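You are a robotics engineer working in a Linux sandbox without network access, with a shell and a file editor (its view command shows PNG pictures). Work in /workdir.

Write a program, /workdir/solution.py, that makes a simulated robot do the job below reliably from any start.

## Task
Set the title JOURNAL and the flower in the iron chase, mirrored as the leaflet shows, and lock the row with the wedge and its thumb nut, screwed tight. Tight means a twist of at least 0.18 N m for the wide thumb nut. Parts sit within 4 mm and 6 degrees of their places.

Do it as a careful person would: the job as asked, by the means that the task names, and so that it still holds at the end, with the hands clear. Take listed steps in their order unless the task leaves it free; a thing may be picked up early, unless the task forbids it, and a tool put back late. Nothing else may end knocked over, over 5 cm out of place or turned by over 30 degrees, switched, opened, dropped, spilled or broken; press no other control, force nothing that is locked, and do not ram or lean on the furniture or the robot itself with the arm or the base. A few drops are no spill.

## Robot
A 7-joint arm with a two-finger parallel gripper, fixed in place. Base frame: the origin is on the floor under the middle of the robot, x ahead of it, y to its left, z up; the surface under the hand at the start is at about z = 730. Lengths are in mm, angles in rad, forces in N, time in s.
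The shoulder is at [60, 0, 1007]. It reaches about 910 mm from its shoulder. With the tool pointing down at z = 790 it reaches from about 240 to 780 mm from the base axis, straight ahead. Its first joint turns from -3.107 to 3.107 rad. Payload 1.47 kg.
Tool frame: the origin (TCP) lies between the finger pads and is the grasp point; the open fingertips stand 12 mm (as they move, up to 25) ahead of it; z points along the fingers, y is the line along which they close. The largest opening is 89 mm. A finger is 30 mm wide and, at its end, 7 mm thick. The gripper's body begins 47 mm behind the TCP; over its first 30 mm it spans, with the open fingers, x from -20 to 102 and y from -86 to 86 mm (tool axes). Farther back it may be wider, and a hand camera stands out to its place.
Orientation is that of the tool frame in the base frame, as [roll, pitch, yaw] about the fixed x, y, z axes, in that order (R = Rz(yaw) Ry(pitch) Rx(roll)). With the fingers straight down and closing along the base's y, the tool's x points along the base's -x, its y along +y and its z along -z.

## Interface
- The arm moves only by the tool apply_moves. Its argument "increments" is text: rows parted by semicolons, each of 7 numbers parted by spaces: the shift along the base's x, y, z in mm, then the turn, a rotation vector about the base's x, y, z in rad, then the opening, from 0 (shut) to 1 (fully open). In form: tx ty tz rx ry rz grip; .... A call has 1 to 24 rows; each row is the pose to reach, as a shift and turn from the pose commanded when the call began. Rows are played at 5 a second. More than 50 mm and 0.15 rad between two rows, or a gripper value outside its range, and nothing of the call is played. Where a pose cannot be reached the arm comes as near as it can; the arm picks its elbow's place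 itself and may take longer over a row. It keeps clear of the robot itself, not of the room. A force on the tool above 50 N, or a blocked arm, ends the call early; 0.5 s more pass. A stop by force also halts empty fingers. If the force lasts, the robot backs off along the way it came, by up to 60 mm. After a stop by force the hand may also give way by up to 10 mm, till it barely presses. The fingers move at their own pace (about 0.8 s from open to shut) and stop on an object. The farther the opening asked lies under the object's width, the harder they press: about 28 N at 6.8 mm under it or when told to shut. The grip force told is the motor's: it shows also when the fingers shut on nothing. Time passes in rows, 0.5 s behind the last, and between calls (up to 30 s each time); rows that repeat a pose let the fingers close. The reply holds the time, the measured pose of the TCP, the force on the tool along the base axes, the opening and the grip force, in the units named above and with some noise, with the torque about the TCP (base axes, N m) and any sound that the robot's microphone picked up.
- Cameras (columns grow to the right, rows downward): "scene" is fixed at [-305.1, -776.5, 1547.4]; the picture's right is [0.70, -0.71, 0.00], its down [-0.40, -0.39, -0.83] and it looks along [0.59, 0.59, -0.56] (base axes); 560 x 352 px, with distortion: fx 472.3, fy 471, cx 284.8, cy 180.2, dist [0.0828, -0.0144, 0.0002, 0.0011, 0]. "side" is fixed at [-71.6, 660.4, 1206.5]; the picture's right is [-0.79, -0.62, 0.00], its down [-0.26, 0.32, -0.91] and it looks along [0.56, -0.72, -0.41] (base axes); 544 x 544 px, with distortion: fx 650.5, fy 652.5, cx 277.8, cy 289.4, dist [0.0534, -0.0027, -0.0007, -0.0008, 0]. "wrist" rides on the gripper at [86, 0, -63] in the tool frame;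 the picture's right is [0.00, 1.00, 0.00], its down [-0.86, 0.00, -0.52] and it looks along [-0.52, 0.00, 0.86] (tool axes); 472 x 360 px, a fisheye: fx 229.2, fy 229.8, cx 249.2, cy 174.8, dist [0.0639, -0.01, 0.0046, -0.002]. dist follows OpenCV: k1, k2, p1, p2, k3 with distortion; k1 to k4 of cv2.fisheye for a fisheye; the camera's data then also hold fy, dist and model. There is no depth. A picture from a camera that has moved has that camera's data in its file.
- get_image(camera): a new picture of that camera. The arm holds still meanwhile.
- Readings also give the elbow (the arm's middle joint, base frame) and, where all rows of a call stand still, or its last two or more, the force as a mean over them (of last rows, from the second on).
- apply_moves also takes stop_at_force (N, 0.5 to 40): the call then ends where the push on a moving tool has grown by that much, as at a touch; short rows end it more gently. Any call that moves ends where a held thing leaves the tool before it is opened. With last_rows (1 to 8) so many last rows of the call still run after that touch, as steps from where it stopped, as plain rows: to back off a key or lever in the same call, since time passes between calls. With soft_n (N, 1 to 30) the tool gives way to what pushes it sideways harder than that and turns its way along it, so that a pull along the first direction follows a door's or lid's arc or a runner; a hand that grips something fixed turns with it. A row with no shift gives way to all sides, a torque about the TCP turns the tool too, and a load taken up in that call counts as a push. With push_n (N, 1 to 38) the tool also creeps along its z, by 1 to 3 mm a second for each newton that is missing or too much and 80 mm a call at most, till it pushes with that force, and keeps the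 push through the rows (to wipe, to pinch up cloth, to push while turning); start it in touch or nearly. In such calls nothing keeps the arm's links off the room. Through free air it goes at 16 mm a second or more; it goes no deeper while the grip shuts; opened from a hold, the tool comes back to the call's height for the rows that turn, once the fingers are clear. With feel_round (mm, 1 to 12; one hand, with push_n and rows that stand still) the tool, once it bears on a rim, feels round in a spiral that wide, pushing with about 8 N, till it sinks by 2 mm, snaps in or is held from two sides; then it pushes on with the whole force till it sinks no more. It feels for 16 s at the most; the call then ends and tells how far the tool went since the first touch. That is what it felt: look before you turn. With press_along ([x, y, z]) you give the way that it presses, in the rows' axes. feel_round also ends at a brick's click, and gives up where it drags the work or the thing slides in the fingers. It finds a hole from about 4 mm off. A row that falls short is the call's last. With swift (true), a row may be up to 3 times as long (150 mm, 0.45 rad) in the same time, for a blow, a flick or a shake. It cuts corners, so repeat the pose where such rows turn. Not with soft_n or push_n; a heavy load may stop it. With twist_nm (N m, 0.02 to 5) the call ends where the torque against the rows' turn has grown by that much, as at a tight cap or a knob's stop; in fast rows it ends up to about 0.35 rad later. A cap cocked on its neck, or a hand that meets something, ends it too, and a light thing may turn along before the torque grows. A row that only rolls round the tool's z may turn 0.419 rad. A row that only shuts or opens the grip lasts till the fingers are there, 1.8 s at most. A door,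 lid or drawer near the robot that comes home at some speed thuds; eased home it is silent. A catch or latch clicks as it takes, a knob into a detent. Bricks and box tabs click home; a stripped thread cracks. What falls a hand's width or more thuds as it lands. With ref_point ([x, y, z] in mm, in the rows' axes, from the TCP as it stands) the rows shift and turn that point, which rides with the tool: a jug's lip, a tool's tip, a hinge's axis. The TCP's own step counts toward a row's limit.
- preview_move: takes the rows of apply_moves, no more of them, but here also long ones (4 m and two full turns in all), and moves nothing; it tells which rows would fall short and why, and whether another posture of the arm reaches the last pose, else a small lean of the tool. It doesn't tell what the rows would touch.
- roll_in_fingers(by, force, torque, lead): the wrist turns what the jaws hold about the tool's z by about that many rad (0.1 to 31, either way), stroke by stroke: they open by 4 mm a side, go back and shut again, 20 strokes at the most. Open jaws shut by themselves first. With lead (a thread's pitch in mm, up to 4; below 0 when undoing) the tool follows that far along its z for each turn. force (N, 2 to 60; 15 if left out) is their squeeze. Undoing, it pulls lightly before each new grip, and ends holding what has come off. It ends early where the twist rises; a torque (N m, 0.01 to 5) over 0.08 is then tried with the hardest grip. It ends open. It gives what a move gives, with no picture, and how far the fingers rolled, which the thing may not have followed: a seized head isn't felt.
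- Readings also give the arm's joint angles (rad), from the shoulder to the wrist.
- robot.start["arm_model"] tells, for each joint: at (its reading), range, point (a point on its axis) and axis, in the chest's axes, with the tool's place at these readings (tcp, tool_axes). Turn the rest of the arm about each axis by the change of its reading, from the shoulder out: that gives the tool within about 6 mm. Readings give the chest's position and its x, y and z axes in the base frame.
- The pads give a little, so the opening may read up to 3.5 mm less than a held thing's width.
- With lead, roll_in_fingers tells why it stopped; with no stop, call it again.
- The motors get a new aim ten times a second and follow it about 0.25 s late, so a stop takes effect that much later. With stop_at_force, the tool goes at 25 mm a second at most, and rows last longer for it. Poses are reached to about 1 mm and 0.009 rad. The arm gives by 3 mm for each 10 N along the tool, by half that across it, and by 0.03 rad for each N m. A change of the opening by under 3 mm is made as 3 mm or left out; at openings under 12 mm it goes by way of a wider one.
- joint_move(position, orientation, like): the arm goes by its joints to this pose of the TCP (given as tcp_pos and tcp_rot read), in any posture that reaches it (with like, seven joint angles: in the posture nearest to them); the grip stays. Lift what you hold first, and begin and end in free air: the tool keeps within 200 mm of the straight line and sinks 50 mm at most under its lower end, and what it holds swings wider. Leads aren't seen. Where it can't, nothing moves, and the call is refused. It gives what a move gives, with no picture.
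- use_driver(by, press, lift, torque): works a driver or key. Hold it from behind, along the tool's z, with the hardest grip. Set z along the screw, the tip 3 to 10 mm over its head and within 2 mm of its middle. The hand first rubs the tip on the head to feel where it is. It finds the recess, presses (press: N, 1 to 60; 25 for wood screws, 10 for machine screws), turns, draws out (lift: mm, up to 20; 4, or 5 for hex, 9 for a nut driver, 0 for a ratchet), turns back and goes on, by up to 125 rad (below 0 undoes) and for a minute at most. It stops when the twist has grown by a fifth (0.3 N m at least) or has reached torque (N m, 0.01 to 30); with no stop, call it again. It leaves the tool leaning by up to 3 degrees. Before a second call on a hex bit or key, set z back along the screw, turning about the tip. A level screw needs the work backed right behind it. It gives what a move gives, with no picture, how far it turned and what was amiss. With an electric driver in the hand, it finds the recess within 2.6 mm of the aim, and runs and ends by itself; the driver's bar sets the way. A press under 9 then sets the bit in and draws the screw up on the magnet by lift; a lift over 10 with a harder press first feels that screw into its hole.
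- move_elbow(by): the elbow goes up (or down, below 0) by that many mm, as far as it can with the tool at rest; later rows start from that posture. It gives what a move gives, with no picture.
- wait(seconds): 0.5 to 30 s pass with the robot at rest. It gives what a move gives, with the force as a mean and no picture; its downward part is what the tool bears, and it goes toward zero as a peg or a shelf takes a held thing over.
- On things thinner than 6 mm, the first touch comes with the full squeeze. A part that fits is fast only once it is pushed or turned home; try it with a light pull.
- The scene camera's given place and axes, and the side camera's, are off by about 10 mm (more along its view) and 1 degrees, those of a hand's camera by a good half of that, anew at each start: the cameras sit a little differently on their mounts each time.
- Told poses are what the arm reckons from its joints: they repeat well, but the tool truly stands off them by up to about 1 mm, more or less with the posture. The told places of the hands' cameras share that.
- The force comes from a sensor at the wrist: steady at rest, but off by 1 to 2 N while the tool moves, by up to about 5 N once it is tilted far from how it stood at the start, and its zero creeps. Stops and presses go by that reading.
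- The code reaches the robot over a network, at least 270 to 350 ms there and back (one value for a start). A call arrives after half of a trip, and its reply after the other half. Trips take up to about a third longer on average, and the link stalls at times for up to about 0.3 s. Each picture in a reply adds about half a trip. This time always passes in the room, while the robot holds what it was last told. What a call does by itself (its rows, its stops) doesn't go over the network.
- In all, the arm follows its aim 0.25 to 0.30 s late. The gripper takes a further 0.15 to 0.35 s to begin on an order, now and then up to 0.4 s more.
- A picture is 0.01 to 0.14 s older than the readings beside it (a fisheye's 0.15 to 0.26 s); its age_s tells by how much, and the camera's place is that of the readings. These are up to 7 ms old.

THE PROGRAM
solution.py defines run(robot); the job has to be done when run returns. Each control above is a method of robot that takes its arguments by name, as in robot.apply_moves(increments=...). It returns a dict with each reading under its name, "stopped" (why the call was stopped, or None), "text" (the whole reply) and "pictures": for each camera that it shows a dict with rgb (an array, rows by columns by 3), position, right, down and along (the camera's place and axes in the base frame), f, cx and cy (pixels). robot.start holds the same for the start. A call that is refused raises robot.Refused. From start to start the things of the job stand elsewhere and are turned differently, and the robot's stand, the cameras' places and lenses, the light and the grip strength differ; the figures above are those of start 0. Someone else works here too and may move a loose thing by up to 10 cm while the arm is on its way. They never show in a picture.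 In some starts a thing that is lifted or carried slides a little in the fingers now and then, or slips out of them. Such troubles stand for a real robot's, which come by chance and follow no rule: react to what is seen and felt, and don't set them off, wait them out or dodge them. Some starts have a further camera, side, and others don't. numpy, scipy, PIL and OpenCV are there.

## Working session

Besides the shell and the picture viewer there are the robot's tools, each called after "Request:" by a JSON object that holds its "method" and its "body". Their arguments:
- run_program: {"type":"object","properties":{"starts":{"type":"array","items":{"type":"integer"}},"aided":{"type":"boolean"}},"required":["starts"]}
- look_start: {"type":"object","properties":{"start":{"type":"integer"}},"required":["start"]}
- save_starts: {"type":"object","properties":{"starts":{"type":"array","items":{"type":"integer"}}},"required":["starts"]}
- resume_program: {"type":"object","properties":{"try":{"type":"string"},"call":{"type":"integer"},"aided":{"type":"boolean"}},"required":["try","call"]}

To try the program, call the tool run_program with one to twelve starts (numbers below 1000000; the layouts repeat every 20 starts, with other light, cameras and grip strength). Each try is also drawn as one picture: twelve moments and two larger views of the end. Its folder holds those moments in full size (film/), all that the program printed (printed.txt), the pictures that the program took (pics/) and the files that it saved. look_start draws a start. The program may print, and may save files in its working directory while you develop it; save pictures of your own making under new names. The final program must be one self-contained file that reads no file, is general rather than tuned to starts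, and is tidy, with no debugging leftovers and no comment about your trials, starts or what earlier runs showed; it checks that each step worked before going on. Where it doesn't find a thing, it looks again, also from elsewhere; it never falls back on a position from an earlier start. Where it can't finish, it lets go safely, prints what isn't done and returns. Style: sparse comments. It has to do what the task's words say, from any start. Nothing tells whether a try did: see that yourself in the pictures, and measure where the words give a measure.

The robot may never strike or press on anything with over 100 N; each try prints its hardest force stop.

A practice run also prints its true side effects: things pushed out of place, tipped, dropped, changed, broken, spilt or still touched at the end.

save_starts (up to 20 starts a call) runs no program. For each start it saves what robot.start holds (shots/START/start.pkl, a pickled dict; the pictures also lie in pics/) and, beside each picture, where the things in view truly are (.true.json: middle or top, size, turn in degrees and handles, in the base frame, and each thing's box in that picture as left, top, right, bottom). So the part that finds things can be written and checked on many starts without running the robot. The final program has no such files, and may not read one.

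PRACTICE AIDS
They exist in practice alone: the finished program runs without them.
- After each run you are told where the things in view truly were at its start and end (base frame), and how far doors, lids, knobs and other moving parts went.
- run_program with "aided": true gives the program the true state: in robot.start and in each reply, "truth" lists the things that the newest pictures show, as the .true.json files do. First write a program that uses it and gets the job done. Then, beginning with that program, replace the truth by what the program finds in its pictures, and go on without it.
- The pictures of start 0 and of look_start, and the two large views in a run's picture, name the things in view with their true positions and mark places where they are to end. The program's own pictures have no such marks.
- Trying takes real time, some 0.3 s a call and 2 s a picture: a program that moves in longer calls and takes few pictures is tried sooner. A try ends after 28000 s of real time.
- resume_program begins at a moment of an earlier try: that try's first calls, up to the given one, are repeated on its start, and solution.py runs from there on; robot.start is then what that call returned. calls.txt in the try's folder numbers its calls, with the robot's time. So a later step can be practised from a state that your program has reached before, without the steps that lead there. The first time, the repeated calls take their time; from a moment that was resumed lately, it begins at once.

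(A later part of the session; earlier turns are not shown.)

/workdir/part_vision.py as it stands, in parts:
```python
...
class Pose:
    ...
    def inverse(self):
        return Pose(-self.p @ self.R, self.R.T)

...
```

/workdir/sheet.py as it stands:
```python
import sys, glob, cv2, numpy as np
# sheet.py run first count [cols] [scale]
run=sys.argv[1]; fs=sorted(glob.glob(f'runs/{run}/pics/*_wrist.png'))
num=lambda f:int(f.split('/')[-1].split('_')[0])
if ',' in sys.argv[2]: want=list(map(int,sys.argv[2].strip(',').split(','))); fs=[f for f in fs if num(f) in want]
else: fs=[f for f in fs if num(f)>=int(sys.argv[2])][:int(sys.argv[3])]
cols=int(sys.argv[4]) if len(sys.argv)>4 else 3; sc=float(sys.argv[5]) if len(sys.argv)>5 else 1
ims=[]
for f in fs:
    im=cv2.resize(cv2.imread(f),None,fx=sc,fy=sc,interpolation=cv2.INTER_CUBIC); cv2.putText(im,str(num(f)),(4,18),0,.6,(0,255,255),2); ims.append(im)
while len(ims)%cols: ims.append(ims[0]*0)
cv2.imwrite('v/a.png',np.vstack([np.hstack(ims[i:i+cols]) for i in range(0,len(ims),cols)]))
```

```bash
cd /workdir; grep -v "gripped\|^  seen\|^stock" runs/018_start3/trace.txt | cut -c1-220 | sed -n '1,200p'
```

```text
cal 41 [-0.37  6.84  6.89  0.26  0.07 -0.55] 755.13 0.16
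cal 41 [-0.4   6.84  6.97  0.27  0.08 -0.53] 755.12 0.14
cal 41 [-0.4   6.85  6.97  0.27  0.08 -0.53] 755.12 0.14
chase 0.79 [(np.float64(1.39), 1.0, array([488.09,  27.24, 728.68]), np.float64(80.1)), (np.float64(0.92), 0.72, array([488.87,  31.73, 728.68]), np.float64(-100.4))]
  track [-0.24  0.13 -0.  ] -0.0000 1.00 [0.29 0.08 0.35] 0.0011
  track [ 0.   -0.11 -0.21] 0.0000 1.00 [1.5  0.11 0.23] 0.0018
  held J [ 0.16  0.18 -0.58] lean 0.037 share 0.77 [1.72 0.25 1.73 0.   0.04 0.  ] perp -0.31 n 49 0
  lower 0 left -0.0 [-0.2  0.   0.4]
  pushed J False short 3.3
  track [-0.16  0.12 -0.07] 0.0002 1.00 [0.33 0.28 0.37] 0.0031
  row J [-0.05  0.13  0.  ] 0.006
  track [ 0.   -0.05  0.13] 0.0001 1.00 [1.5  0.09 0.23] 0.0018
  held O [-0.07  0.11 -0.19] lean 0.032 share 0.81 [0.98 0.11 1.02 0.   0.02 0.  ] perp -0.18 n 70 0
  lower 0 left 0.1 [0.  0.1 0.5]
  pushed O False short 2.9
  track [ 0.16  0.24 -0.1 ] -0.0005 1.00 [0.38 0.2  0.34] 0.0025
  row O [ 0.07 -0.09  0.  ] 0.008
  track [0.   0.2  0.28] 0.0001 1.00 [1.5  0.07 0.23] 0.0018
  held U [ 1.14  0.07 -0.75] lean 0.094 share 0.53 [1.69 0.23 1.75 0.   0.03 0.  ] perp 0.24 n 99 0
  lower 0 left 1.1 [0.1 0.  0.4]
  pushed U False short 3.0
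  track [-0.11 -0.35 -0.13] -0.0004 1.00 [0.44 0.14 0.32] 0.0020
  row U [ 0.15 -0.36  0.  ] -0.003
  track [0.21 0.22 0.1 ] 0.0003 1.00 [1.14 0.07 0.23] 0.0019
  held R [ 0.83  0.05 -0.5 ] lean 0.012 share 0.76 [1.34 0.14 1.36 0.   0.02 0.  ] perp 0.21 n 121 0
  lower 0 left 0.1 [0.1 0.2 0.6]
  pushed R False short 2.2
  track [-0.06 -0.28 -0.08] -0.0005 1.00 [0.52 0.1  0.3 ] 0.0016
  row R [0.06 0.02 0.  ] -0.002
  track [-0.    0.32  0.28] 0.0009 1.00 [1.5  0.09 0.24] 0.0018
  held N [ 1.72 -0.22 -1.69] lean 0.069 share 0.70 [1.67 0.21 1.74 0.   0.03 0.  ] perp -0.05 n 144 0
  lower 0 left 0.1 [0.  0.2 0.8]
  pushed N False short 2.5
  track [-0.09 -0.35 -0.12] -0.0008 1.00 [0.55 0.08 0.29] 0.0014
  row N [0.29 0.04 0.  ] -0.000
  track [-0.    0.26 -0.06] 0.0006 1.00 [1.5  0.13 0.25] 0.0019
  held A [ 1.54  0.06 -1.63] lean 0.018 share 0.88 [1.38 0.14 1.4  0.   0.03 0.  ] perp -0.13 n 167 0
  lower 0 left -0.4 [0.3 0.1 0.6]
  pushed A True short 1.9
  track [ 0.08 -0.26  0.02] -0.0004 1.00 [0.63 0.07 0.29] 0.0012
  row A [-8.54 -0.05  0.  ] -0.009
  pushed A True short 1.6
  track [ 0.24  0.2  -0.3 ] -0.0002 1.00 [0.63 0.07 0.29] 0.0012
  row A [-1.72  0.15  0.  ] 0.006
  pushed A False short 2.7
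  track [-0.23 -0.15  0.23] -0.0001 1.00 [0.63 0.07 0.28] 0.0012
  row A [0.31 0.13 0.  ] 0.002
  track [-0.18 -0.05  0.15] 0.0012 1.00 [0.51 0.18 0.26] 0.0019
  held L [ 0.42  0.06 -0.64] lean 0.046 share 0.92 [1.68 0.2  1.67 0.   0.05 0.  ] perp -0.17 n 200 1
  lower 0 left 0.7 [0.1 0.2 0.4]
  pushed L True short 0.9
  track [-0.03 -0.07 -0.17] -0.0013 1.00 [0.71 0.07 0.28] 0.0011
L: the L does not stand in its place
211 SETBACK t 478.3 p [489.2, 39.6, 843.8] [3.137, 0.003, -1.746] F [0.1, 0.0, 0.0] T [0.01, 0.01, -0.01] w 70.0 0.1 j7 1.808  
  track [0. 0. 0.] 0.0000 0.00 [1.5 1.5 1.5] 0.0030
  track [-2.14  4.35  0.13] -0.0031 0.98 [0.28 0.15 0.39] 0.0019
  track [-1.99  4.32  0.36] -0.0030 0.98 [0.28 0.15 0.39] 0.0020
  track [-1.95  4.34  0.35] -0.0030 0.98 [0.29 0.15 0.39] 0.0019
  track [-2.    4.22  0.09] -0.0032 0.74 [0.42 0.13 0.73] 0.0019
chase 0.54 [(np.float64(1.55), 0.74, array([483.48,  25.54, 728.83]), np.float64(79.9)), (np.float64(0.42), 0.63, array([483.54,  25.99, 728.32]), np.float64(-100.3))]
  track [-0.01 -0.22  0.28] 0.0004 0.73 [0.41 0.13 0.74] 0.0019
chase 0.53 [(np.float64(1.51), 0.73, array([483.69,  25.49, 729.2 ]), np.float64(79.9)), (np.float64(0.43), 0.63, array([483.77,  25.9 , 728.5 ]), np.float64(-100.1))]
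  track [0.09 0.01 0.01] -0.0000 0.73 [0.42 0.14 0.74] 0.0019
chase 0.54 [(np.float64(1.51), 0.73, array([483.69,  25.58, 729.19]), np.float64(79.9)), (np.float64(0.44), 0.64, array([483.76,  25.97, 728.41]), np.float64(-100.1))]
L: the chase is not to be found
234 SETBACK t 505.0 p [479.1, 0.6, 958.9] [3.136, 0.0, -1.751] F [0.1, -0.1, 0.2] T [0.01, 0.01, 0.0] w 30.0 27.2 j7 1.794  
  track [-0.    0.36 -0.41] 0.0005 1.00 [1.5  0.18 0.26] 0.0019
  held L [ 0.82  0.09 -0.35] lean 0.057 share 0.98 [1.69 0.2  1.68 0.   0.05 0.  ] perp 0.31 n 249 0
  lower 0 left 1.0 [0.1 0.2 0.8]
  pushed L True short 1.5
  track [ 0.41  0.03 -0.06] -0.0010 1.00 [0.73 0.07 0.28] 0.0010
  row L [ 0.16 -0.03  0.  ] 0.001
  track [-0.73 -0.17 -0.15] 0.0009 1.00 [0.19 0.22 0.3 ] 0.0021
  held flower [-0.72  0.18 -0.11] lean 0.028 share 0.93 [0.91 0.1  0.93 0.   0.03 0.  ] perp -0.57 n 272 0
  lower 0 left -0.6 [0.1 0.1 0.6]
  pushed flower True short 1.0
  track [ 0.45 -0.   -0.08] -0.0009 1.00 [0.81 0.07 0.28] 0.0009
  row flower [-13.74  -0.24   0.  ] 0.013
flower: the fingers found no room behind the flower
285 SETBACK t 614.8 p [469.0, -56.7, 787.6] [3.135, 0.002, -1.745] F [0.1, 0.2, 0.7] T [-0.03, 0.03, -0.01] w 0.0 22.7 j7 1.468 stopped in row 5: the force on the tool changed by as much as was asked; the commanded pose 
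  track [-0.56  0.23  0.33] 0.0004 1.00 [0.2  0.22 0.3 ] 0.0021
  held flower [-0.61  0.15 -0.05] lean 0.023 share 0.85 [0.94 0.1  0.96 0.   0.03 0.  ] perp -0.46 n 296 0
  lower 0 left -0.4 [0.1 0.3 0.5]
  pushed flower True short 0.6
  track [ 0.98 -0.13 -0.06] -0.0001 1.00 [0.86 0.07 0.28] 0.0009
  row flower [-0.56 -0.21  0.  ] 0.003
  track [-0.68 -0.   -0.19] 0.0005 1.00 [0.17 0.3  0.41] 0.0026
  held wedge [-0.37  0.04  0.84] lean 0.005 share 0.98 [0.38 0.13 0.59 0.   0.01 0.  ] perp 0.36 n 319 0
  lower 0 left -2.0 [0.2 0.  0.1]
323 stud t 692.7 p [467.1, -65.0, 780.8] [3.138, -0.002, -1.745] F [0.0, -0.9, 0.1] T [-0.06, 0.03, 0.0] w 30.0 27.9 j7 1.419 stopped in row 8: the force on the tool changed by as much as was asked; the commanded pose no
  forward -0.59
  lower 0 left 1.3 [0.1 0.1 0.2]
  track [-0.33 -0.21 -0.02] -0.0003 1.00 [0.24 0.07 0.3 ] 0.0010
  track [-0.01 -0.41 -0.14] 0.0001 0.92 [0.36 0.15 0.28] 0.0013
  held nut [-1.52  0.    0.63] lean 0.030 share 0.76 [1.81 0.18 1.83 0.   0.03 0.  ] perp -0.59 n 340 0
  lower 0 left -0.4 [ 0.1  0.2 -0.2]
344 turned t 736.6 p [464.5, -78.3, 784.2] [3.141, 0.0, 1.15] F [-4.6, 0.3, 2.3] T [0.03, 0.22, 0.03] w 25.2 27.7 j7 -1.464  
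345 caught t 738.6 p [464.5, -78.3, 784.2] [-3.14, 0.0, 1.15] F [-2.7, 0.9, 0.5] T [0.01, 0.09, 0.03] w 25.2 27.9 j7 -1.464 stopped in row 6: the force on the tool changed by as much as was asked; the commanded pose now 
396 tight t 1033.4 p [465.2, -79.4, 779.6] [-3.138, 0.009, 2.48] F [0.1, 0.0, 0.0] T [0.01, 0.0, -0.01] w 39.6 0.0 j7 -2.608 the twist at the wrist rose to the torque asked for ['mean force: [0.2, -0.21, -0.15]', 'finger
398 tight t 1049.0 p [464.9, -79.3, 778.4] [-3.136, 0.002, 2.412] F [0.1, -0.1, 0.0] T [0.02, 0.0, -0.01] w 38.4 0.0 j7 -2.541 the twist at the wrist rose to the torque asked for ['mean force: [0.26, -0.16, -0.09]', 'fin
  track [-0.99  1.23 -0.16] -0.0049 1.00 [0.25 0.07 0.3 ] 0.0010
The row is set and locked.
```

```bash
cd /workdir; sed -n '145,168p' runs/018_start4/all.txt | cut -c1-250; python3 sheet.py 018_start4 147,157,163,169, x 2 1.4; ls runs/018_start4/pics | sed -n '25,45p' | tr '\n' ' '
```

```text
187 apply_moves {} 426.4 [595.3, -63.6, 792.6] [-3.141, 0.0, -1.494] F [0.3, -0.1, -0.1] T [0.0, 0.06, -0.01] w 0.0 16.2 [0.204, 0.494, -0.346, 1.948, 0.239, 0.74, 1.211] 
188 apply_moves {'stop_at_force': 3.5} 430.8 [595.2, -63.4, 768.4] [-3.141, 0.0, -1.492] F [0.1, 0.0, -0.4] T [-0.02, 0.04, -0.02] w 0.0 16.6 [0.192, 0.543, -0.328, 1.953, 0.264, 0.688, 1.196] 
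189 apply_moves {'stop_at_force': 3.5} 434.5 [594.1, -52.4, 768.4] [-3.141, -0.004, -1.494] F [0.2, -3.1, -0.2] T [0.04, 0.03, -0.01] w 0.0 14.9 [0.215, 0.536, -0.328, 1.963, 0.26, 0.682, 1.22] 
190 apply_moves {} 436.5 [594.2, -53.2, 798.2] [-3.141, -0.002, -1.492] F [0.1, -0.3, -0.2] T [0.03, 0.03, -0.02] w 0.0 16.7 [0.227, 0.476, -0.349, 1.957, 0.23, 0.747, 1.236] 
191 apply_moves {} 438.2 [588.6, 8.9, 844.7] [3.14, 0.003, -1.496] F [0.1, -0.1, -0.5] T [0.01, 0.04, -0.01] w 70.0 0.0 [0.34, 0.365, -0.351, 1.963, 0.169, 0.843, 1.395] 
193 apply_moves {} 440.7 [594.7, -64.1, 792.1] [-3.141, 0.002, -1.496] F [0.0, -0.4, -0.3] T [0.04, 0.01, -0.01] w 0.0 17.2 [0.204, 0.492, -0.347, 1.95, 0.244, 0.738, 1.208] 
194 apply_moves {'stop_at_force': 3.5} 445.0 [594.8, -64.4, 768.5] [-3.141, 0.002, -1.496] F [0.3, -0.3, 0.0] T [0.04, 0.07, -0.01] w 0.0 16.9 [0.19, 0.541, -0.33, 1.953, 0.269, 0.689, 1.192] 
195 apply_moves {'stop_at_force': 3.5} 448.9 [593.9, -52.4, 768.5] [-3.141, 0.0, -1.498] F [0.3, -3.1, -0.3] T [-0.01, 0.03, 0.0] w 0.0 15.2 [0.215, 0.536, -0.33, 1.963, 0.264, 0.682, 1.22] 
196 apply_moves {} 450.8 [593.6, -52.3, 798.2] [-3.141, 0.002, -1.496] F [0.4, -0.3, -0.3] T [0.05, 0.08, -0.01] w 0.0 16.9 [0.227, 0.473, -0.349, 1.96, 0.236, 0.747, 1.236] 
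197 apply_moves {} 452.5 [588.1, 9.0, 844.6] [3.141, -0.005, -1.496] F [0.1, -0.2, -0.3] T [0.02, 0.03, 0.0] w 70.3 0.1 [0.349, 0.361, -0.354, 1.97, 0.159, 0.836, 1.405] 
199 apply_moves {} 454.9 [595.4, -65.8, 792.6] [3.137, 0.004, -1.491] F [0.0, -0.4, -0.2] T [0.06, 0.02, -0.01] w 0.0 17.1 [0.201, 0.497, -0.347, 1.941, 0.244, 0.749, 1.201] 
200 apply_moves {'stop_at_force': 3.5} 459.4 [595.3, -65.3, 768.0] [3.137, 0.004, -1.491] F [0.1, -0.1, -0.5] T [0.01, 0.03, 0.0] w 0.0 17.4 [0.188, 0.546, -0.328, 1.946, 0.269, 0.696, 1.185] 
201 apply_moves {'stop_at_force': 3.5} 463.5 [594.0, -52.2, 767.9] [3.136, 0.0, -1.492] F [0.5, -3.2, -0.4] T [-0.03, 0.07, 0.0] w 0.0 14.6 [0.215, 0.539, -0.33, 1.958, 0.264, 0.689, 1.215] 
202 apply_moves {} 465.4 [594.5, -52.6, 798.3] [3.137, 0.004, -1.49] F [0.2, -0.2, -0.6] T [0.02, 0.05, 0.0] w 0.0 17.3 [0.225, 0.478, -0.349, 1.95, 0.234, 0.757, 1.23] 
203 apply_moves {} 467.0 [588.6, 9.1, 844.7] [3.14, -0.002, -1.491] F [0.1, -0.5, -0.1] T [0.08, 0.03, 0.0] w 70.0 0.1 [0.347, 0.365, -0.354, 1.965, 0.162, 0.843, 1.396] 
205 apply_moves {} 468.7 [588.7, 9.0, 844.6] [3.138, -0.002, -1.491] F [0.1, -0.2, -0.1] T [0.02, 0.03, 0.0] w 70.0 0.2 [0.346, 0.365, -0.354, 1.963, 0.164, 0.843, 1.395] 
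206 apply_moves {} 470.5 [587.4, 21.6, 845.6] [3.138, -0.002, -1.491] F [0.0, -0.4, -0.3] T [0.05, 0.02, -0.02] w 59.8 0.0 [0.365, 0.36, -0.347, 1.967, 0.159, 0.843, 1.422] 
208 apply_moves {} 472.6 [592.0, -36.8, 811.7] [3.138, -0.002, -1.491] F [0.2, -0.3, -0.3] T [0.04, 0.05, 0.0] w 59.8 0.0 [0.26, 0.44, -0.353, 1.963, 0.209, 0.775, 1.278] 
210 apply_moves {} 474.6 [592.1, -31.2, 791.0] [3.138, -0.002, -1.491] F [0.2, -0.1, -0.3] T [0.0, 0.06, -0.01] w 42.0 0.0 [0.258, 0.48, -0.337, 1.972, 0.229, 0.73, 1.276] 
211 apply_moves {'stop_at_force': 4} 477.1 [592.8, -31.5, 778.7] [3.138, -0.002, -1.491] F [0.2, -0.4, -0.1] T [0.04, 0.03, 0.0] w 42.0 0.0 [0.251, 0.506, -0.328, 1.972, 0.241, 0.703, 1.269] 
212 apply_moves {} 479.2 [592.9, -31.5, 779.0] [3.138, -0.002, -1.491] F [0.0, -0.2, 0.1] T [0.02, 0.03, 0.0] w 30.1 20.1 [0.251, 0.506, -0.328, 1.972, 0.241, 0.703, 1.267] 
213 apply_moves {} 480.9 [592.8, -31.1, 811.9] [3.138, -0.002, -1.491] F [0.2, -0.2, -0.2] T [0.02, 0.04, 0.0] w 30.1 21.1 [0.267, 0.44, -0.349, 1.963, 0.208, 0.775, 1.29] 
214 apply_moves {} 482.2 [591.3, -33.3, 811.4] [3.138, -0.002, -1.491] F [0.3, -0.5, -0.9] T [0.07, 0.06, -0.01] w 30.1 20.6 [0.265, 0.438, -0.351, 1.969, 0.208, 0.773, 1.286] 
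216 apply_moves {} 484.1 [591.4, -33.2, 811.3] [3.138, -0.002, -1.491] F [0.3, -0.3, -0.3] T [0.04, 0.07, 0.0] w 30.1 21.0 [0.265, 0.438, -0.351, 1.967, 0.208, 0.773, 1.286] 
029_wrist.json 029_wrist.png 031_wrist.json 031_wrist.png 035_wrist.json 035_wrist.png 037_wrist.json 037_wrist.png 040_wrist.json 040_wrist.png 044_wrist.json 044_wrist.png 046_wrist.json 046_wrist.png 050_wrist.json 050_wrist.png 052_wrist.json 052_wrist.png 062_wrist.json 062_wrist.png 076_wrist.json 
```

```bash
cd /workdir; ls runs/018_start4/pics/*png | sed 's/.*\///; s/_wrist.png//' | tr '\n' ' '; echo; grep -n "^1[45][0-9] " runs/018_start4/all.txt | cut -c1-200;  sed -n '145,160p' runs/018_start4/calls.txt
```

```text
000_scene.png 000_side.png 000 005 007 010 012 015 017 021 024 026 029 031 035 037 040 044 046 050 052 062 076 083 087 089 097 111 115 117 125 138 141 143 151 164 167 169 177 189 196 203 206 208 215 227 233 240 243 245 251 263 270 277 280 282 288 313 319 327 
106:141 apply_moves {} 326.9 [570.6, -311.3, 787.4] [-3.141, 0.0, 1.66] F [0.3, -0.1, 0.0] T [0.01, 0.06, 0.01] w 41.6 0.0 [-0.632, 0.646, 0.099, 1.674, -0.082, 0.826, -2.155] 
107:142 apply_moves {'stop_at_force': 4} 329.4 [571.0, -311.8, 773.8] [-3.141, 0.002, 1.66] F [0.2, -0.4, -0.2] T [0.04, 0.05, 0.0] w 41.6 0.1 [-0.632, 0.672, 0.098, 1.672, -0.086, 0.799, -2.155] 
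108:143 apply_moves {} 331.5 [571.0, -311.8, 774.0] [-3.141, 0.002, 1.66] F [0.3, -0.4, -0.1] T [0.05, 0.06, 0.0] w 30.1 20.7 [-0.632, 0.672, 0.098, 1.674, -0.086, 0.799, -2.155] 
109:144 apply_moves {} 333.4 [570.5, -312.3, 811.6] [3.14, 0.002, 1.66] F [0.1, -0.2, -0.4] T [0.03, 0.03, 0.0] w 30.1 20.9 [-0.637, 0.606, 0.106, 1.663, -0.079, 0.874, -2.159] 
110:145 apply_moves {} 339.1 [591.0, -43.9, 811.3] [3.142, 0.0, -1.368] F [0.1, -0.6, -0.3] T [0.09, 0.04, 0.0] w 30.1 20.8 [0.232, 0.436, -0.337, 1.97, 0.202, 0.768, 1.147] 
111:146 apply_moves {} 340.4 [591.9, -32.6, 811.7] [3.138, -0.004, -1.492] F [0.2, -0.3, -0.4] T [0.04, 0.05, 0.0] w 30.1 20.2 [0.272, 0.44, -0.356, 1.967, 0.208, 0.773, 1.292] 
112:148 apply_moves {} 342.3 [592.3, -31.4, 811.7] [3.138, -0.004, -1.492] F [0.3, -0.5, -0.4] T [0.07, 0.07, 0.0] w 30.1 21.5 [0.274, 0.44, -0.356, 1.965, 0.208, 0.775, 1.292] 
113:149 apply_moves {'stop_at_force': 3.5} 344.8 [592.6, -32.3, 794.5] [-3.14, 0.003, -1.492] F [-0.1, -0.5, -0.2] T [0.07, 0.0, 0.01] w 30.1 20.6 [0.258, 0.471, -0.34, 1.974, 0.234, 0.733, 1.271] 
114:150 apply_moves {'stop_at_force': 3.5} 350.2 [592.6, -32.3, 780.0] [-3.14, 0.003, -1.492] F [0.1, -0.3, 0.4] T [0.04, 0.05, 0.01] w 30.1 20.4 [0.25, 0.503, -0.33, 1.976, 0.25, 0.702, 1.26] stopped
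115:151 apply_moves {} 352.3 [592.6, -32.3, 780.0] [-3.14, 0.003, -1.492] F [-0.1, -0.1, -0.2] T [0.01, 0.01, 0.01] w 39.9 0.0 [0.25, 0.503, -0.33, 1.976, 0.25, 0.702, 1.26] 
116:152 apply_moves {} 353.7 [592.0, -32.3, 808.3] [-3.14, 0.003, -1.492] F [0.4, -0.3, -0.2] T [0.06, 0.07, 0.0] w 39.9 0.1 [0.265, 0.443, -0.349, 1.97, 0.218, 0.763, 1.279] 
117:153 apply_moves {} 355.3 [595.4, -63.3, 791.7] [-3.142, -0.004, -1.495] F [0.0, -0.1, 0.0] T [0.02, 0.02, 0.0] w 0.0 16.5 [0.211, 0.496, -0.349, 1.95, 0.239, 0.735, 1.216] 
118:154 apply_moves {'stop_at_force': 3.5} 359.5 [595.5, -62.8, 768.2] [-3.14, -0.004, -1.495] F [0.2, -0.2, 0.1] T [0.01, 0.06, 0.0] w 0.0 16.1 [0.199, 0.543, -0.332, 1.955, 0.264, 0.684, 1.201] 
119:155 apply_moves {'stop_at_force': 3.5} 363.2 [593.8, -52.1, 768.4] [-3.14, -0.007, -1.496] F [0.3, -3.2, 0.1] T [-0.02, 0.03, 0.0] w 0.0 14.5 [0.22, 0.536, -0.333, 1.965, 0.258, 0.679, 1.225] 
120:156 apply_moves {} 365.1 [594.1, -52.8, 799.0] [3.14, 0.002, -1.494] F [0.5, -0.3, -0.2] T [0.04, 0.1, 0.0] w 0.0 16.3 [0.229, 0.475, -0.351, 1.955, 0.234, 0.752, 1.236] 
121:157 apply_moves {} 366.9 [587.9, 9.6, 844.2] [-3.138, -0.002, -1.49] F [0.4, -0.3, 0.0] T [0.04, 0.08, 0.0] w 69.6 0.0 [0.347, 0.36, -0.354, 1.976, 0.164, 0.831, 1.395] 
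122:159 apply_moves {} 369.3 [595.1, -69.4, 791.9] [3.138, 0.002, -1.494] F [0.3, -0.3, -0.1] T [0.03, 0.07, -0.01] w 0.0 17.4 [0.197, 0.499, -0.351, 1.941, 0.246, 0.745, 1.199] 
145 339.1 s apply_moves
146 340.4 s apply_moves
147 340.8 s get_image
148 342.3 s apply_moves
149 344.8 s apply_moves
150 350.2 s apply_moves
151 352.3 s apply_moves
152 353.7 s apply_moves
153 355.3 s apply_moves
154 359.5 s apply_moves
155 363.2 s apply_moves
156 365.1 s apply_moves
157 366.9 s apply_moves
158 367.2 s get_image
159 369.3 s apply_moves
160 373.8 s apply_moves
```

```bash
cd /workdir; cat > logsheet.py <<'EOF'
import sys, pickle, cv2, numpy as np
# logsheet.py run n1,n2 cols scale [x0 y0 x1 y1] [gamma]
run=sys.argv[1]; L=pickle.load(open(f'runs/{run}/log.pkl','rb'))
if sys.argv[2]=='list': print([l['n'] for l in L]); sys.exit()
want=list(map(int,sys.argv[2].strip(',').split(','))); cols=int(sys.argv[3]); sc=float(sys.argv[4])
box=list(map(int,sys.argv[5:9])) if len(sys.argv)>8 else [0,0,10000,10000]; g=float(sys.argv[9]) if len(sys.argv)>9 else 1
ims=[]
for n in want:
    l=min(L,key=lambda l:abs(l['n']-n)); im=np.asarray(l['pic']['rgb'])[box[1]:box[3],box[0]:box[2],::-1]
    im=(255*(im/255)**(1/g)).astype(np.uint8)
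    im=cv2.resize(im,None,fx=sc,fy=sc,interpolation=cv2.INTER_CUBIC); cv2.putText(im,str(l['n']),(4,18),0,.6,(0,255,255),2); ims.append(im)
while len(ims)%cols: ims.append(ims[0]*0)
cv2.imwrite('v/a.png',np.vstack([np.hstack(ims[i:i+cols]) for i in range(0,len(ims),cols)]))
EOF
python3 logsheet.py 018_start4 147,158,164,170 2 1.8 90 40 410 300
```

```text
(no output)
```

View /workdir/v/a.png

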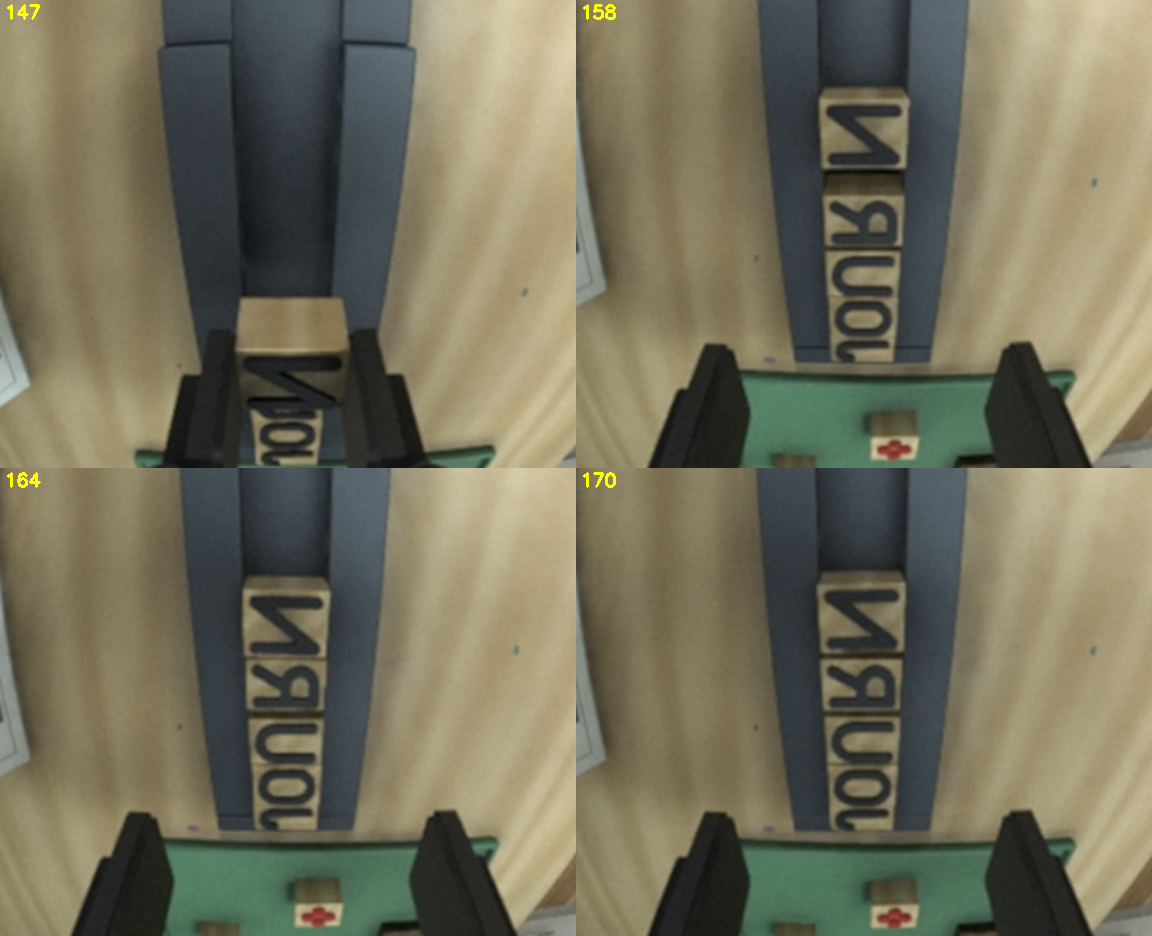

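```bash
cd /workdir; for s in 0 6; do echo == $s; grep "held\|NOTE\|lower [0-9]* left [2-9]\|forward\|stud\|SETB\|turned\|caught\|tight\|row\|pushed" runs/018_start$s/trace.txt | cut -c1-170; done; grep -h "held" runs/018_start4/trace.txt | tail -3 | cut -c1-170
```

```text
== 0
  held J [ 0.6   0.13 -0.66] lean 0.057 share 0.67 [1.85 0.26 1.78 0.   0.04 0.  ] perp -0.06 n 46 0
  pushed J False short 2.5
  row J [-0.04  0.37  0.  ] 0.007
  held O [1.4  0.16 1.78] lean 0.026 share 0.80 [1.17 0.14 1.18 0.   0.02 0.  ] perp 2.27 n 67 0
  lower 0 left 2.2 [-0.1  0.1  0.4]
  pushed O False short 2.7
  row O [ 0.06 -0.18  0.  ] 0.003
  held U [ 0.44  0.13 -0.76] lean 0.026 share 0.64 [1.73 0.23 1.66 0.   0.03 0.  ] perp -0.25 n 88 0
  pushed U False short 2.6
  row U [0.23 0.33 0.  ] -0.001
  held R [0.74 0.04 1.29] lean 0.022 share 0.55 [1.42 0.15 1.41 0.   0.03 0.  ] perp 1.45 n 109 0
  lower 0 left 2.1 [-0.5 -0.5  0.8]
  pushed R False short 2.4
  row R [ 0.15 -0.39  0.  ] -0.005
  held N [ 2.24  0.08 -1.77] lean 0.001 share 0.73 [1.7  0.22 1.65 0.   0.02 0.  ] perp 0.25 n 130 0
  pushed N False short 2.2
  row N [ 0.1  -0.21  0.  ] -0.005
  held A [ 0.81  0.21 -1.48] lean 0.028 share 0.71 [1.6  0.18 1.51 0.   0.03 0.  ] perp -0.53 n 151 0
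  pushed A False short 2.0
  row A [ 0.27 -0.38  0.  ] 0.003
  held L [-0.34  0.13  1.  ] lean 0.001 share 0.62 [1.75 0.21 1.68 0.   0.04 0.  ] perp 0.50 n 172 0
  pushed L True short 0.9
  row L [0.56 0.11 0.  ] 0.003
  held flower [ 0.09  0.14 -0.1 ] lean 0.003 share 0.70 [1.25 0.11 1.2  0.   0.03 0.  ] perp -0.02 n 193 0
  pushed flower True short 1.0
  row flower [0.46 0.26 0.  ] 0.002
  held wedge [ 0.98  0.14 -1.3 ] lean 0.065 share 0.71 [0.46 0.15 0.73 0.   0.01 0.  ] perp -0.27 n 214 0
218 stud t 473.1 p [351.4, -67.8, 781.7] [-3.14, 0.002, 2.819] F [-1.2, -0.4, 0.2] T [0.07, 0.01, 0.01] w 30.1 28.4 j7 -2.243 stopped in row 10: the force on the tool cha
  forward 0.64
  lower 0 left 2.8 [-0.3 -0.3  0.8]
  lower 1 left 2.7 [ 0.2 -0.6  0.4]
  lower 2 left 2.4 [-0.1  0.1  0.3]
  lower 3 left 2.7 [ 0.3 -0.6  0.6]
  lower 4 left 2.7 [ 1.  -0.9  0.6]
  lower 5 left 2.5 [0.3 0.2 0.2]
  lower 6 left 2.8 [ 0.2 -0.1  0.5]
  lower 7 left 2.8 [-0.2 -0.5  0.7]
  lower 8 left 2.6 [-0.3 -0.3  0.3]
  lower 9 left 2.8 [ 0.  -0.3  0.8]
238 SETBACK t 510.6 p [350.9, -68.6, 774.5] [-3.141, 0.003, 2.794] F [0.0, -0.3, 0.8] T [0.01, 0.0, 0.01] w 30.1 28.2 j7 -2.22 stopped in row 7: the force on the tool cha
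  held wedge [0.08 0.16 0.34] lean 0.009 share 0.91 [0.48 0.15 0.72 0.   0.01 0.  ] perp 0.30 n 253 0
257 stud t 554.5 p [350.6, -66.9, 781.2] [-3.138, -0.002, 2.817] F [-0.9, 0.0, 0.4] T [0.03, 0.01, 0.01] w 30.1 28.2 j7 -2.258 stopped in row 9: the force on the tool cha
  forward 0.11
  lower 0 left 4.0 [-0.4  0.1  0.6]
  held nut [-1.69  0.04  0.12] lean 0.020 share 0.71 [1.93 0.18 1.82 0.   0.03 0.  ] perp -1.08 n 277 0
281 turned t 609.3 p [338.3, -63.7, 784.7] [-3.14, -0.002, 0.894] F [-0.2, 0.0, 0.4] T [0.03, -0.03, -0.02] w 25.9 28.0 j7 -0.846  
282 caught t 610.8 p [338.3, -63.7, 784.7] [-3.14, -0.002, 0.894] F [-0.2, -0.2, -0.2] T [0.04, -0.03, -0.02] w 25.9 27.8 j7 -0.846 stopped in row 3: the force on the too
335 tight t 918.3 p [337.9, -65.0, 780.2] [3.142, 0.002, 2.365] F [-0.3, -0.9, 0.6] T [0.13, -0.07, 0.0] w 38.4 0.0 j7 -2.416 the twist at the wrist rose to the torque as
337 tight t 949.7 p [337.6, -64.6, 780.2] [-3.14, 0.003, 1.763] F [-0.1, -0.7, 0.9] T [0.1, -0.03, 0.0] w 38.4 0.1 j7 -1.841  ['mean force: [-0.41, -0.88, 0.8]', 'fingers
The row is set and locked.
== 6
  held J [-0.04  0.1  -0.67] lean 0.015 share 0.64 [1.82 0.24 1.72 0.   0.04 0.  ] perp -0.52 n 49 0
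  pushed J False short 2.2
  row J [0.04 0.61 0.  ] 0.005
  held O [-0.07  0.02 -0.6 ] lean 0.036 share 0.81 [1.15 0.13 1.11 0.   0.02 0.  ] perp -0.49 n 71 0
  pushed O False short 2.5
  row O [-0.01  0.26  0.  ] -0.002
  held U [1.13 0.09 1.97] lean 0.025 share 0.64 [1.54 0.22 1.54 0.   0.02 0.  ] perp 2.22 n 94 0
  lower 0 left 2.7 [-0.1  0.4  0.1]
  pushed U False short 2.2
  row U [ 0.42 -0.24  0.  ] 0.003
  held R [ 1.17 -0.01  1.43] lean 0.006 share 0.83 [1.5  0.12 1.48 0.   0.03 0.  ] perp 1.85 n 115 0
  lower 0 left 2.2 [-0.6  0.1  0.5]
  pushed R True short 1.5
  row R [-6.27  0.09  0.  ] -0.006
  pushed R False short 2.2
  row R [0.3  0.16 0.  ] -0.010
  held N [ 2.22 -0.04 -2.35] lean 0.005 share 0.89 [1.76 0.22 1.68 0.   0.02 0.  ] perp -0.19 n 144 0
  pushed N False short 1.9
  row N [ 0.78 -0.24  0.  ] 0.003
  held A [ 0.94  0.03 -0.91] lean 0.011 share 0.90 [1.48 0.17 1.41 0.   0.03 0.  ] perp -0.02 n 167 0
  pushed A True short 1.0
  row A [ 0.55 -0.18  0.  ] 0.001
  held L [ 0.6  -0.08 -0.57] lean 0.004 share 0.61 [1.62 0.22 1.51 0.   0.05 0.  ] perp -0.00 n 188 0
  pushed L False short 1.5
  row L [0.82 0.01 0.  ] -0.000
  held flower [-1.15 -0.08  0.51] lean 0.013 share 0.86 [1.33 0.12 1.27 0.   0.03 0.  ] perp -0.42 n 211 0
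  pushed flower True short 0.6
  row flower [ 0.53 -0.02  0.  ] -0.000
  held wedge [ 0.8  -0.1  -1.08] lean 0.069 share 0.75 [0.54 0.16 0.81 0.   0.01 0.  ] perp -0.24 n 234 0
238 stud t 536.5 p [421.9, -104.4, 781.2] [-3.14, 0.0, -1.585] F [-0.3, -0.4, 0.0] T [-0.07, -0.03, 0.01] w 29.9 27.2 j7 1.225 stopped in row 9: the force on the tool cha
  forward 0.63
  held nut [-1.29 -0.03  0.36] lean 0.034 share 0.93 [1.95 0.2  1.85 0.   0.03 0.  ] perp -0.63 n 255 0
259 turned t 580.2 p [421.3, -118.3, 785.2] [-3.137, -0.002, 1.07] F [-3.0, 3.0, 0.4] T [-0.08, -0.15, 0.02] w 25.9 27.7 j7 -1.44  
260 caught t 581.7 p [421.3, -118.3, 785.2] [-3.137, -0.002, 1.07] F [-2.9, 2.9, 0.6] T [-0.04, -0.12, -0.01] w 25.9 27.8 j7 -1.44 stopped in row 4: the force on the tool
311 tight t 868.9 p [421.3, -120.1, 780.0] [-3.138, -0.005, 2.117] F [-0.4, 0.2, -0.2] T [-0.02, -0.06, 0.0] w 38.5 0.1 j7 -2.442 the twist at the wrist rose to the torqu
313 tight t 879.8 p [419.5, -119.8, 779.6] [3.14, 0.007, 1.068] F [-0.3, 0.5, -0.6] T [-0.08, -0.05, -0.01] w 38.5 0.1 j7 -1.386  ['mean force: [-0.3, -0.01, -0.55]', 'fi
The row is set and locked.
  held N [ 2.43 -0.02 -1.86] lean 0.009 share 0.62 [1.79 0.21 1.49 0.   0.02 0.  ] perp 0.32 n 181 0
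  held N [ 2.34  0.02 -2.3 ] lean 0.006 share 0.74 [1.78 0.21 1.48 0.   0.02 0.  ] perp -0.06 n 215 0
  held N [ 1.85 -0.11 -1.77] lean 0.004 share 0.61 [1.84 0.22 1.53 0.   0.02 0.  ] perp -0.01 n 249 1
```

View /workdir/start0/pics/000_scene.png

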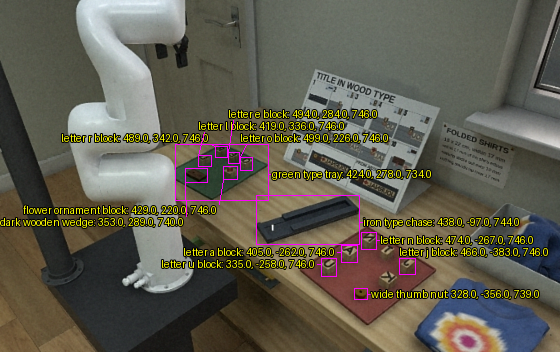

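```bash
cd /workdir; cat > t9.py <<'EOF'
import pickle,sys,numpy as np,re
from part_vision import *
np.set_printoptions(precision=1,suppress=True,linewidth=170)
for run in sys.argv[1:]:
    L={l['n']:l for l in pickle.load(open(f'runs/{run}/log.pkl','rb'))}
    for line in open(f'runs/{run}/trace.txt'):
        m=re.match(r'  held (\w+) (\[.*?\]) lean (\S+) share (\S+).* n (\d+)',line)
        if not m: continue
        l=L[int(m[5])]; t=l['truth'][m[1]]; o=l['o']
        tool=Pose(o['tcp_pos'],Rotation.from_euler('xyz',o['tcp_rot']).as_matrix())
        print(run,m[1],m[5],'true in tool',tool.inverse()(t['centre']),'tilt',t['tilt'],'top-foot',t['foot_top_z'][1]-t['foot_top_z'][0],'fit',m[2],m[3],m[4])
EOF
python3 t9.py 018_start0 018_start3 018_start4 018_start6; grep -c . runs/018_start*/trace.txt; grep -h NOTE runs/018_start*/trace.txt | head
```

```text
018_start0 J 46 true in tool [ 0.7  0.  28.3] tilt 0 top-foot 23.0 fit [ 0.6   0.13 -0.66] 0.057 0.67
018_start0 O 67 true in tool [ 0.6 -0.2 29.7] tilt 0 top-foot 23.0 fit [1.4  0.16 1.78] 0.026 0.80
018_start0 U 88 true in tool [ 0.  -0.3 27.8] tilt 0 top-foot 23.0 fit [ 0.44  0.13 -0.76] 0.026 0.64
018_start0 R 109 true in tool [-0.2  0.3 31. ] tilt 0 top-foot 23.0 fit [0.74 0.04 1.29] 0.022 0.55
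018_start0 N 130 true in tool [-0.1 -0.2 28.8] tilt 0 top-foot 24.0 fit [ 2.24  0.08 -1.77] 0.001 0.73
018_start0 A 151 true in tool [-0.1  0.2 26.9] tilt 0 top-foot 23.0 fit [ 0.81  0.21 -1.48] 0.028 0.71
018_start0 L 172 true in tool [-1.1  0.4 29.2] tilt 0 top-foot 24.0 fit [-0.34  0.13  1.  ] 0.001 0.62
018_start0 flower 193 true in tool [-0.5 -0.2 28.1] tilt 0 top-foot 24.0 fit [ 0.09  0.14 -0.1 ] 0.003 0.70
018_start0 wedge 214 true in tool [ 0.7  0.2 25.1] tilt 0 top-foot 13.0 fit [ 0.98  0.14 -1.3 ] 0.065 0.71
018_start0 wedge 253 true in tool [-0.3  0.2 25.9] tilt 0 top-foot 12.0 fit [0.08 0.16 0.34] 0.009 0.91
018_start0 nut 277 true in tool [ 0.   0.4 21.7] tilt 0 top-foot 10.0 fit [-1.69  0.04  0.12] 0.020 0.71
018_start3 J 49 true in tool [-0.3 -0.  27.3] tilt 0 top-foot 24.0 fit [ 0.16  0.18 -0.58] 0.037 0.77
018_start3 O 70 true in tool [ 0.4 -0.2 28.1] tilt 0 top-foot 23.0 fit [-0.07  0.11 -0.19] 0.032 0.81
018_start3 U 99 true in tool [-0.6 -0.5 27.8] tilt 0 top-foot 24.0 fit [ 1.14  0.07 -0.75] 0.094 0.53
018_start3 R 121 true in tool [ 0.   0.3 27.2] tilt 0 top-foot 23.0 fit [ 0.83  0.05 -0.5 ] 0.012 0.76
018_start3 N 144 true in tool [-0.4  0.1 27.8] tilt 0 top-foot 23.0 fit [ 1.72 -0.22 -1.69] 0.069 0.70
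018_start3 A 167 true in tool [ 0.5  0.8 26.9] tilt 0 top-foot 24.0 fit [ 1.54  0.06 -1.63] 0.018 0.88
018_start3 L 200 true in tool [-0.4  0.  27.3] tilt 1 top-foot 23.0 fit [ 0.42  0.06 -0.64] 0.046 0.92
018_start3 L 249 true in tool [ 0.4 -0.5 28.4] tilt 0 top-foot 23.0 fit [ 0.82  0.09 -0.35] 0.057 0.98
018_start3 flower 272 true in tool [ 0.5  0.3 25.8] tilt 0 top-foot 23.0 fit [-0.72  0.18 -0.11] 0.028 0.93
018_start3 flower 296 true in tool [ 1.  -0.  27.1] tilt 0 top-foot 24.0 fit [-0.61  0.15 -0.05] 0.023 0.85
018_start3 wedge 319 true in tool [-0.2  0.3 26.3] tilt 0 top-foot 12.0 fit [-0.37  0.04  0.84] 0.005 0.98
018_start3 nut 340 true in tool [ 1.1 -0.2 21.3] tilt 0 top-foot 10.0 fit [-1.52  0.    0.63] 0.030 0.76
018_start4 J 49 true in tool [-0.1 -0.3 27.8] tilt 1 top-foot 24.0 fit [ 1.35  0.06 -0.85] 0.095 0.51
018_start4 O 78 true in tool [-0.6 -0.1 27.4] tilt 0 top-foot 24.0 fit [-0.29  0.13  0.02] 0.040 0.82
018_start4 U 101 true in tool [-0.4  0.3 31. ] tilt 0 top-foot 24.0 fit [1.02 0.33 1.98] 0.013 0.83
018_start4 R 124 true in tool [-1.   0.  28.6] tilt 0 top-foot 24.0 fit [ 0.02  0.09 -0.54] 0.010 0.94
018_start4 N 147 true in tool [-0.7 -0.3 28.7] tilt 1 top-foot 23.0 fit [ 1.51 -0.15 -0.82] 0.005 0.69
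018_start4 N 181 true in tool [-0.1 -0.1 27.6] tilt 0 top-foot 24.0 fit [ 2.43 -0.02 -1.86] 0.009 0.62
018_start4 N 215 true in tool [-0.3 -0.8 27.4] tilt 0 top-foot 24.0 fit [ 2.34  0.02 -2.3 ] 0.006 0.74
018_start4 N 249 true in tool [ 0.9 -0.5 26.5] tilt 1 top-foot 24.0 fit [ 1.85 -0.11 -1.77] 0.004 0.61
018_start6 J 49 true in tool [ 1.3 -0.3 26.8] tilt 0 top-foot 23.0 fit [-0.04  0.1  -0.67] 0.015 0.64
018_start6 O 71 true in tool [ 0.6  0.1 27.3] tilt 0 top-foot 24.0 fit [-0.07  0.02 -0.6 ] 0.036 0.81
018_start6 U 94 true in tool [ 0.4 -0.5 30.5] tilt 0 top-foot 23.0 fit [1.13 0.09 1.97] 0.025 0.64
018_start6 R 115 true in tool [ 0.5  0.3 30.8] tilt 0 top-foot 23.0 fit [ 1.17 -0.01  1.43] 0.006 0.83
018_start6 N 144 true in tool [ 0.6  0.4 27.6] tilt 0 top-foot 24.0 fit [ 2.22 -0.04 -2.35] 0.005 0.89
018_start6 A 167 true in tool [-0.9 -0.3 28.2] tilt 0 top-foot 23.0 fit [ 0.94  0.03 -0.91] 0.011 0.90
018_start6 L 188 true in tool [-0.1 -0.1 27. ] tilt 0 top-foot 24.0 fit [ 0.6  -0.08 -0.57] 0.004 0.61
018_start6 flower 211 true in tool [-0.4  0.4 27.4] tilt 0 top-foot 23.0 fit [-1.15 -0.08  0.51] 0.013 0.86
018_start6 wedge 234 true in tool [-0.4 -0.1 24.4] tilt 0 top-foot 12.0 fit [ 0.8  -0.1  -1.08] 0.069 0.75
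018_start6 nut 255 true in tool [-0.6  0.2 22.9] tilt 0 top-foot 10.0 fit [-1.29 -0.03  0.36] 0.034 0.93
runs/018_start0/trace.txt:111
runs/018_start3/trace.txt:130
runs/018_start4/trace.txt:113
runs/018_start6/trace.txt:94
```

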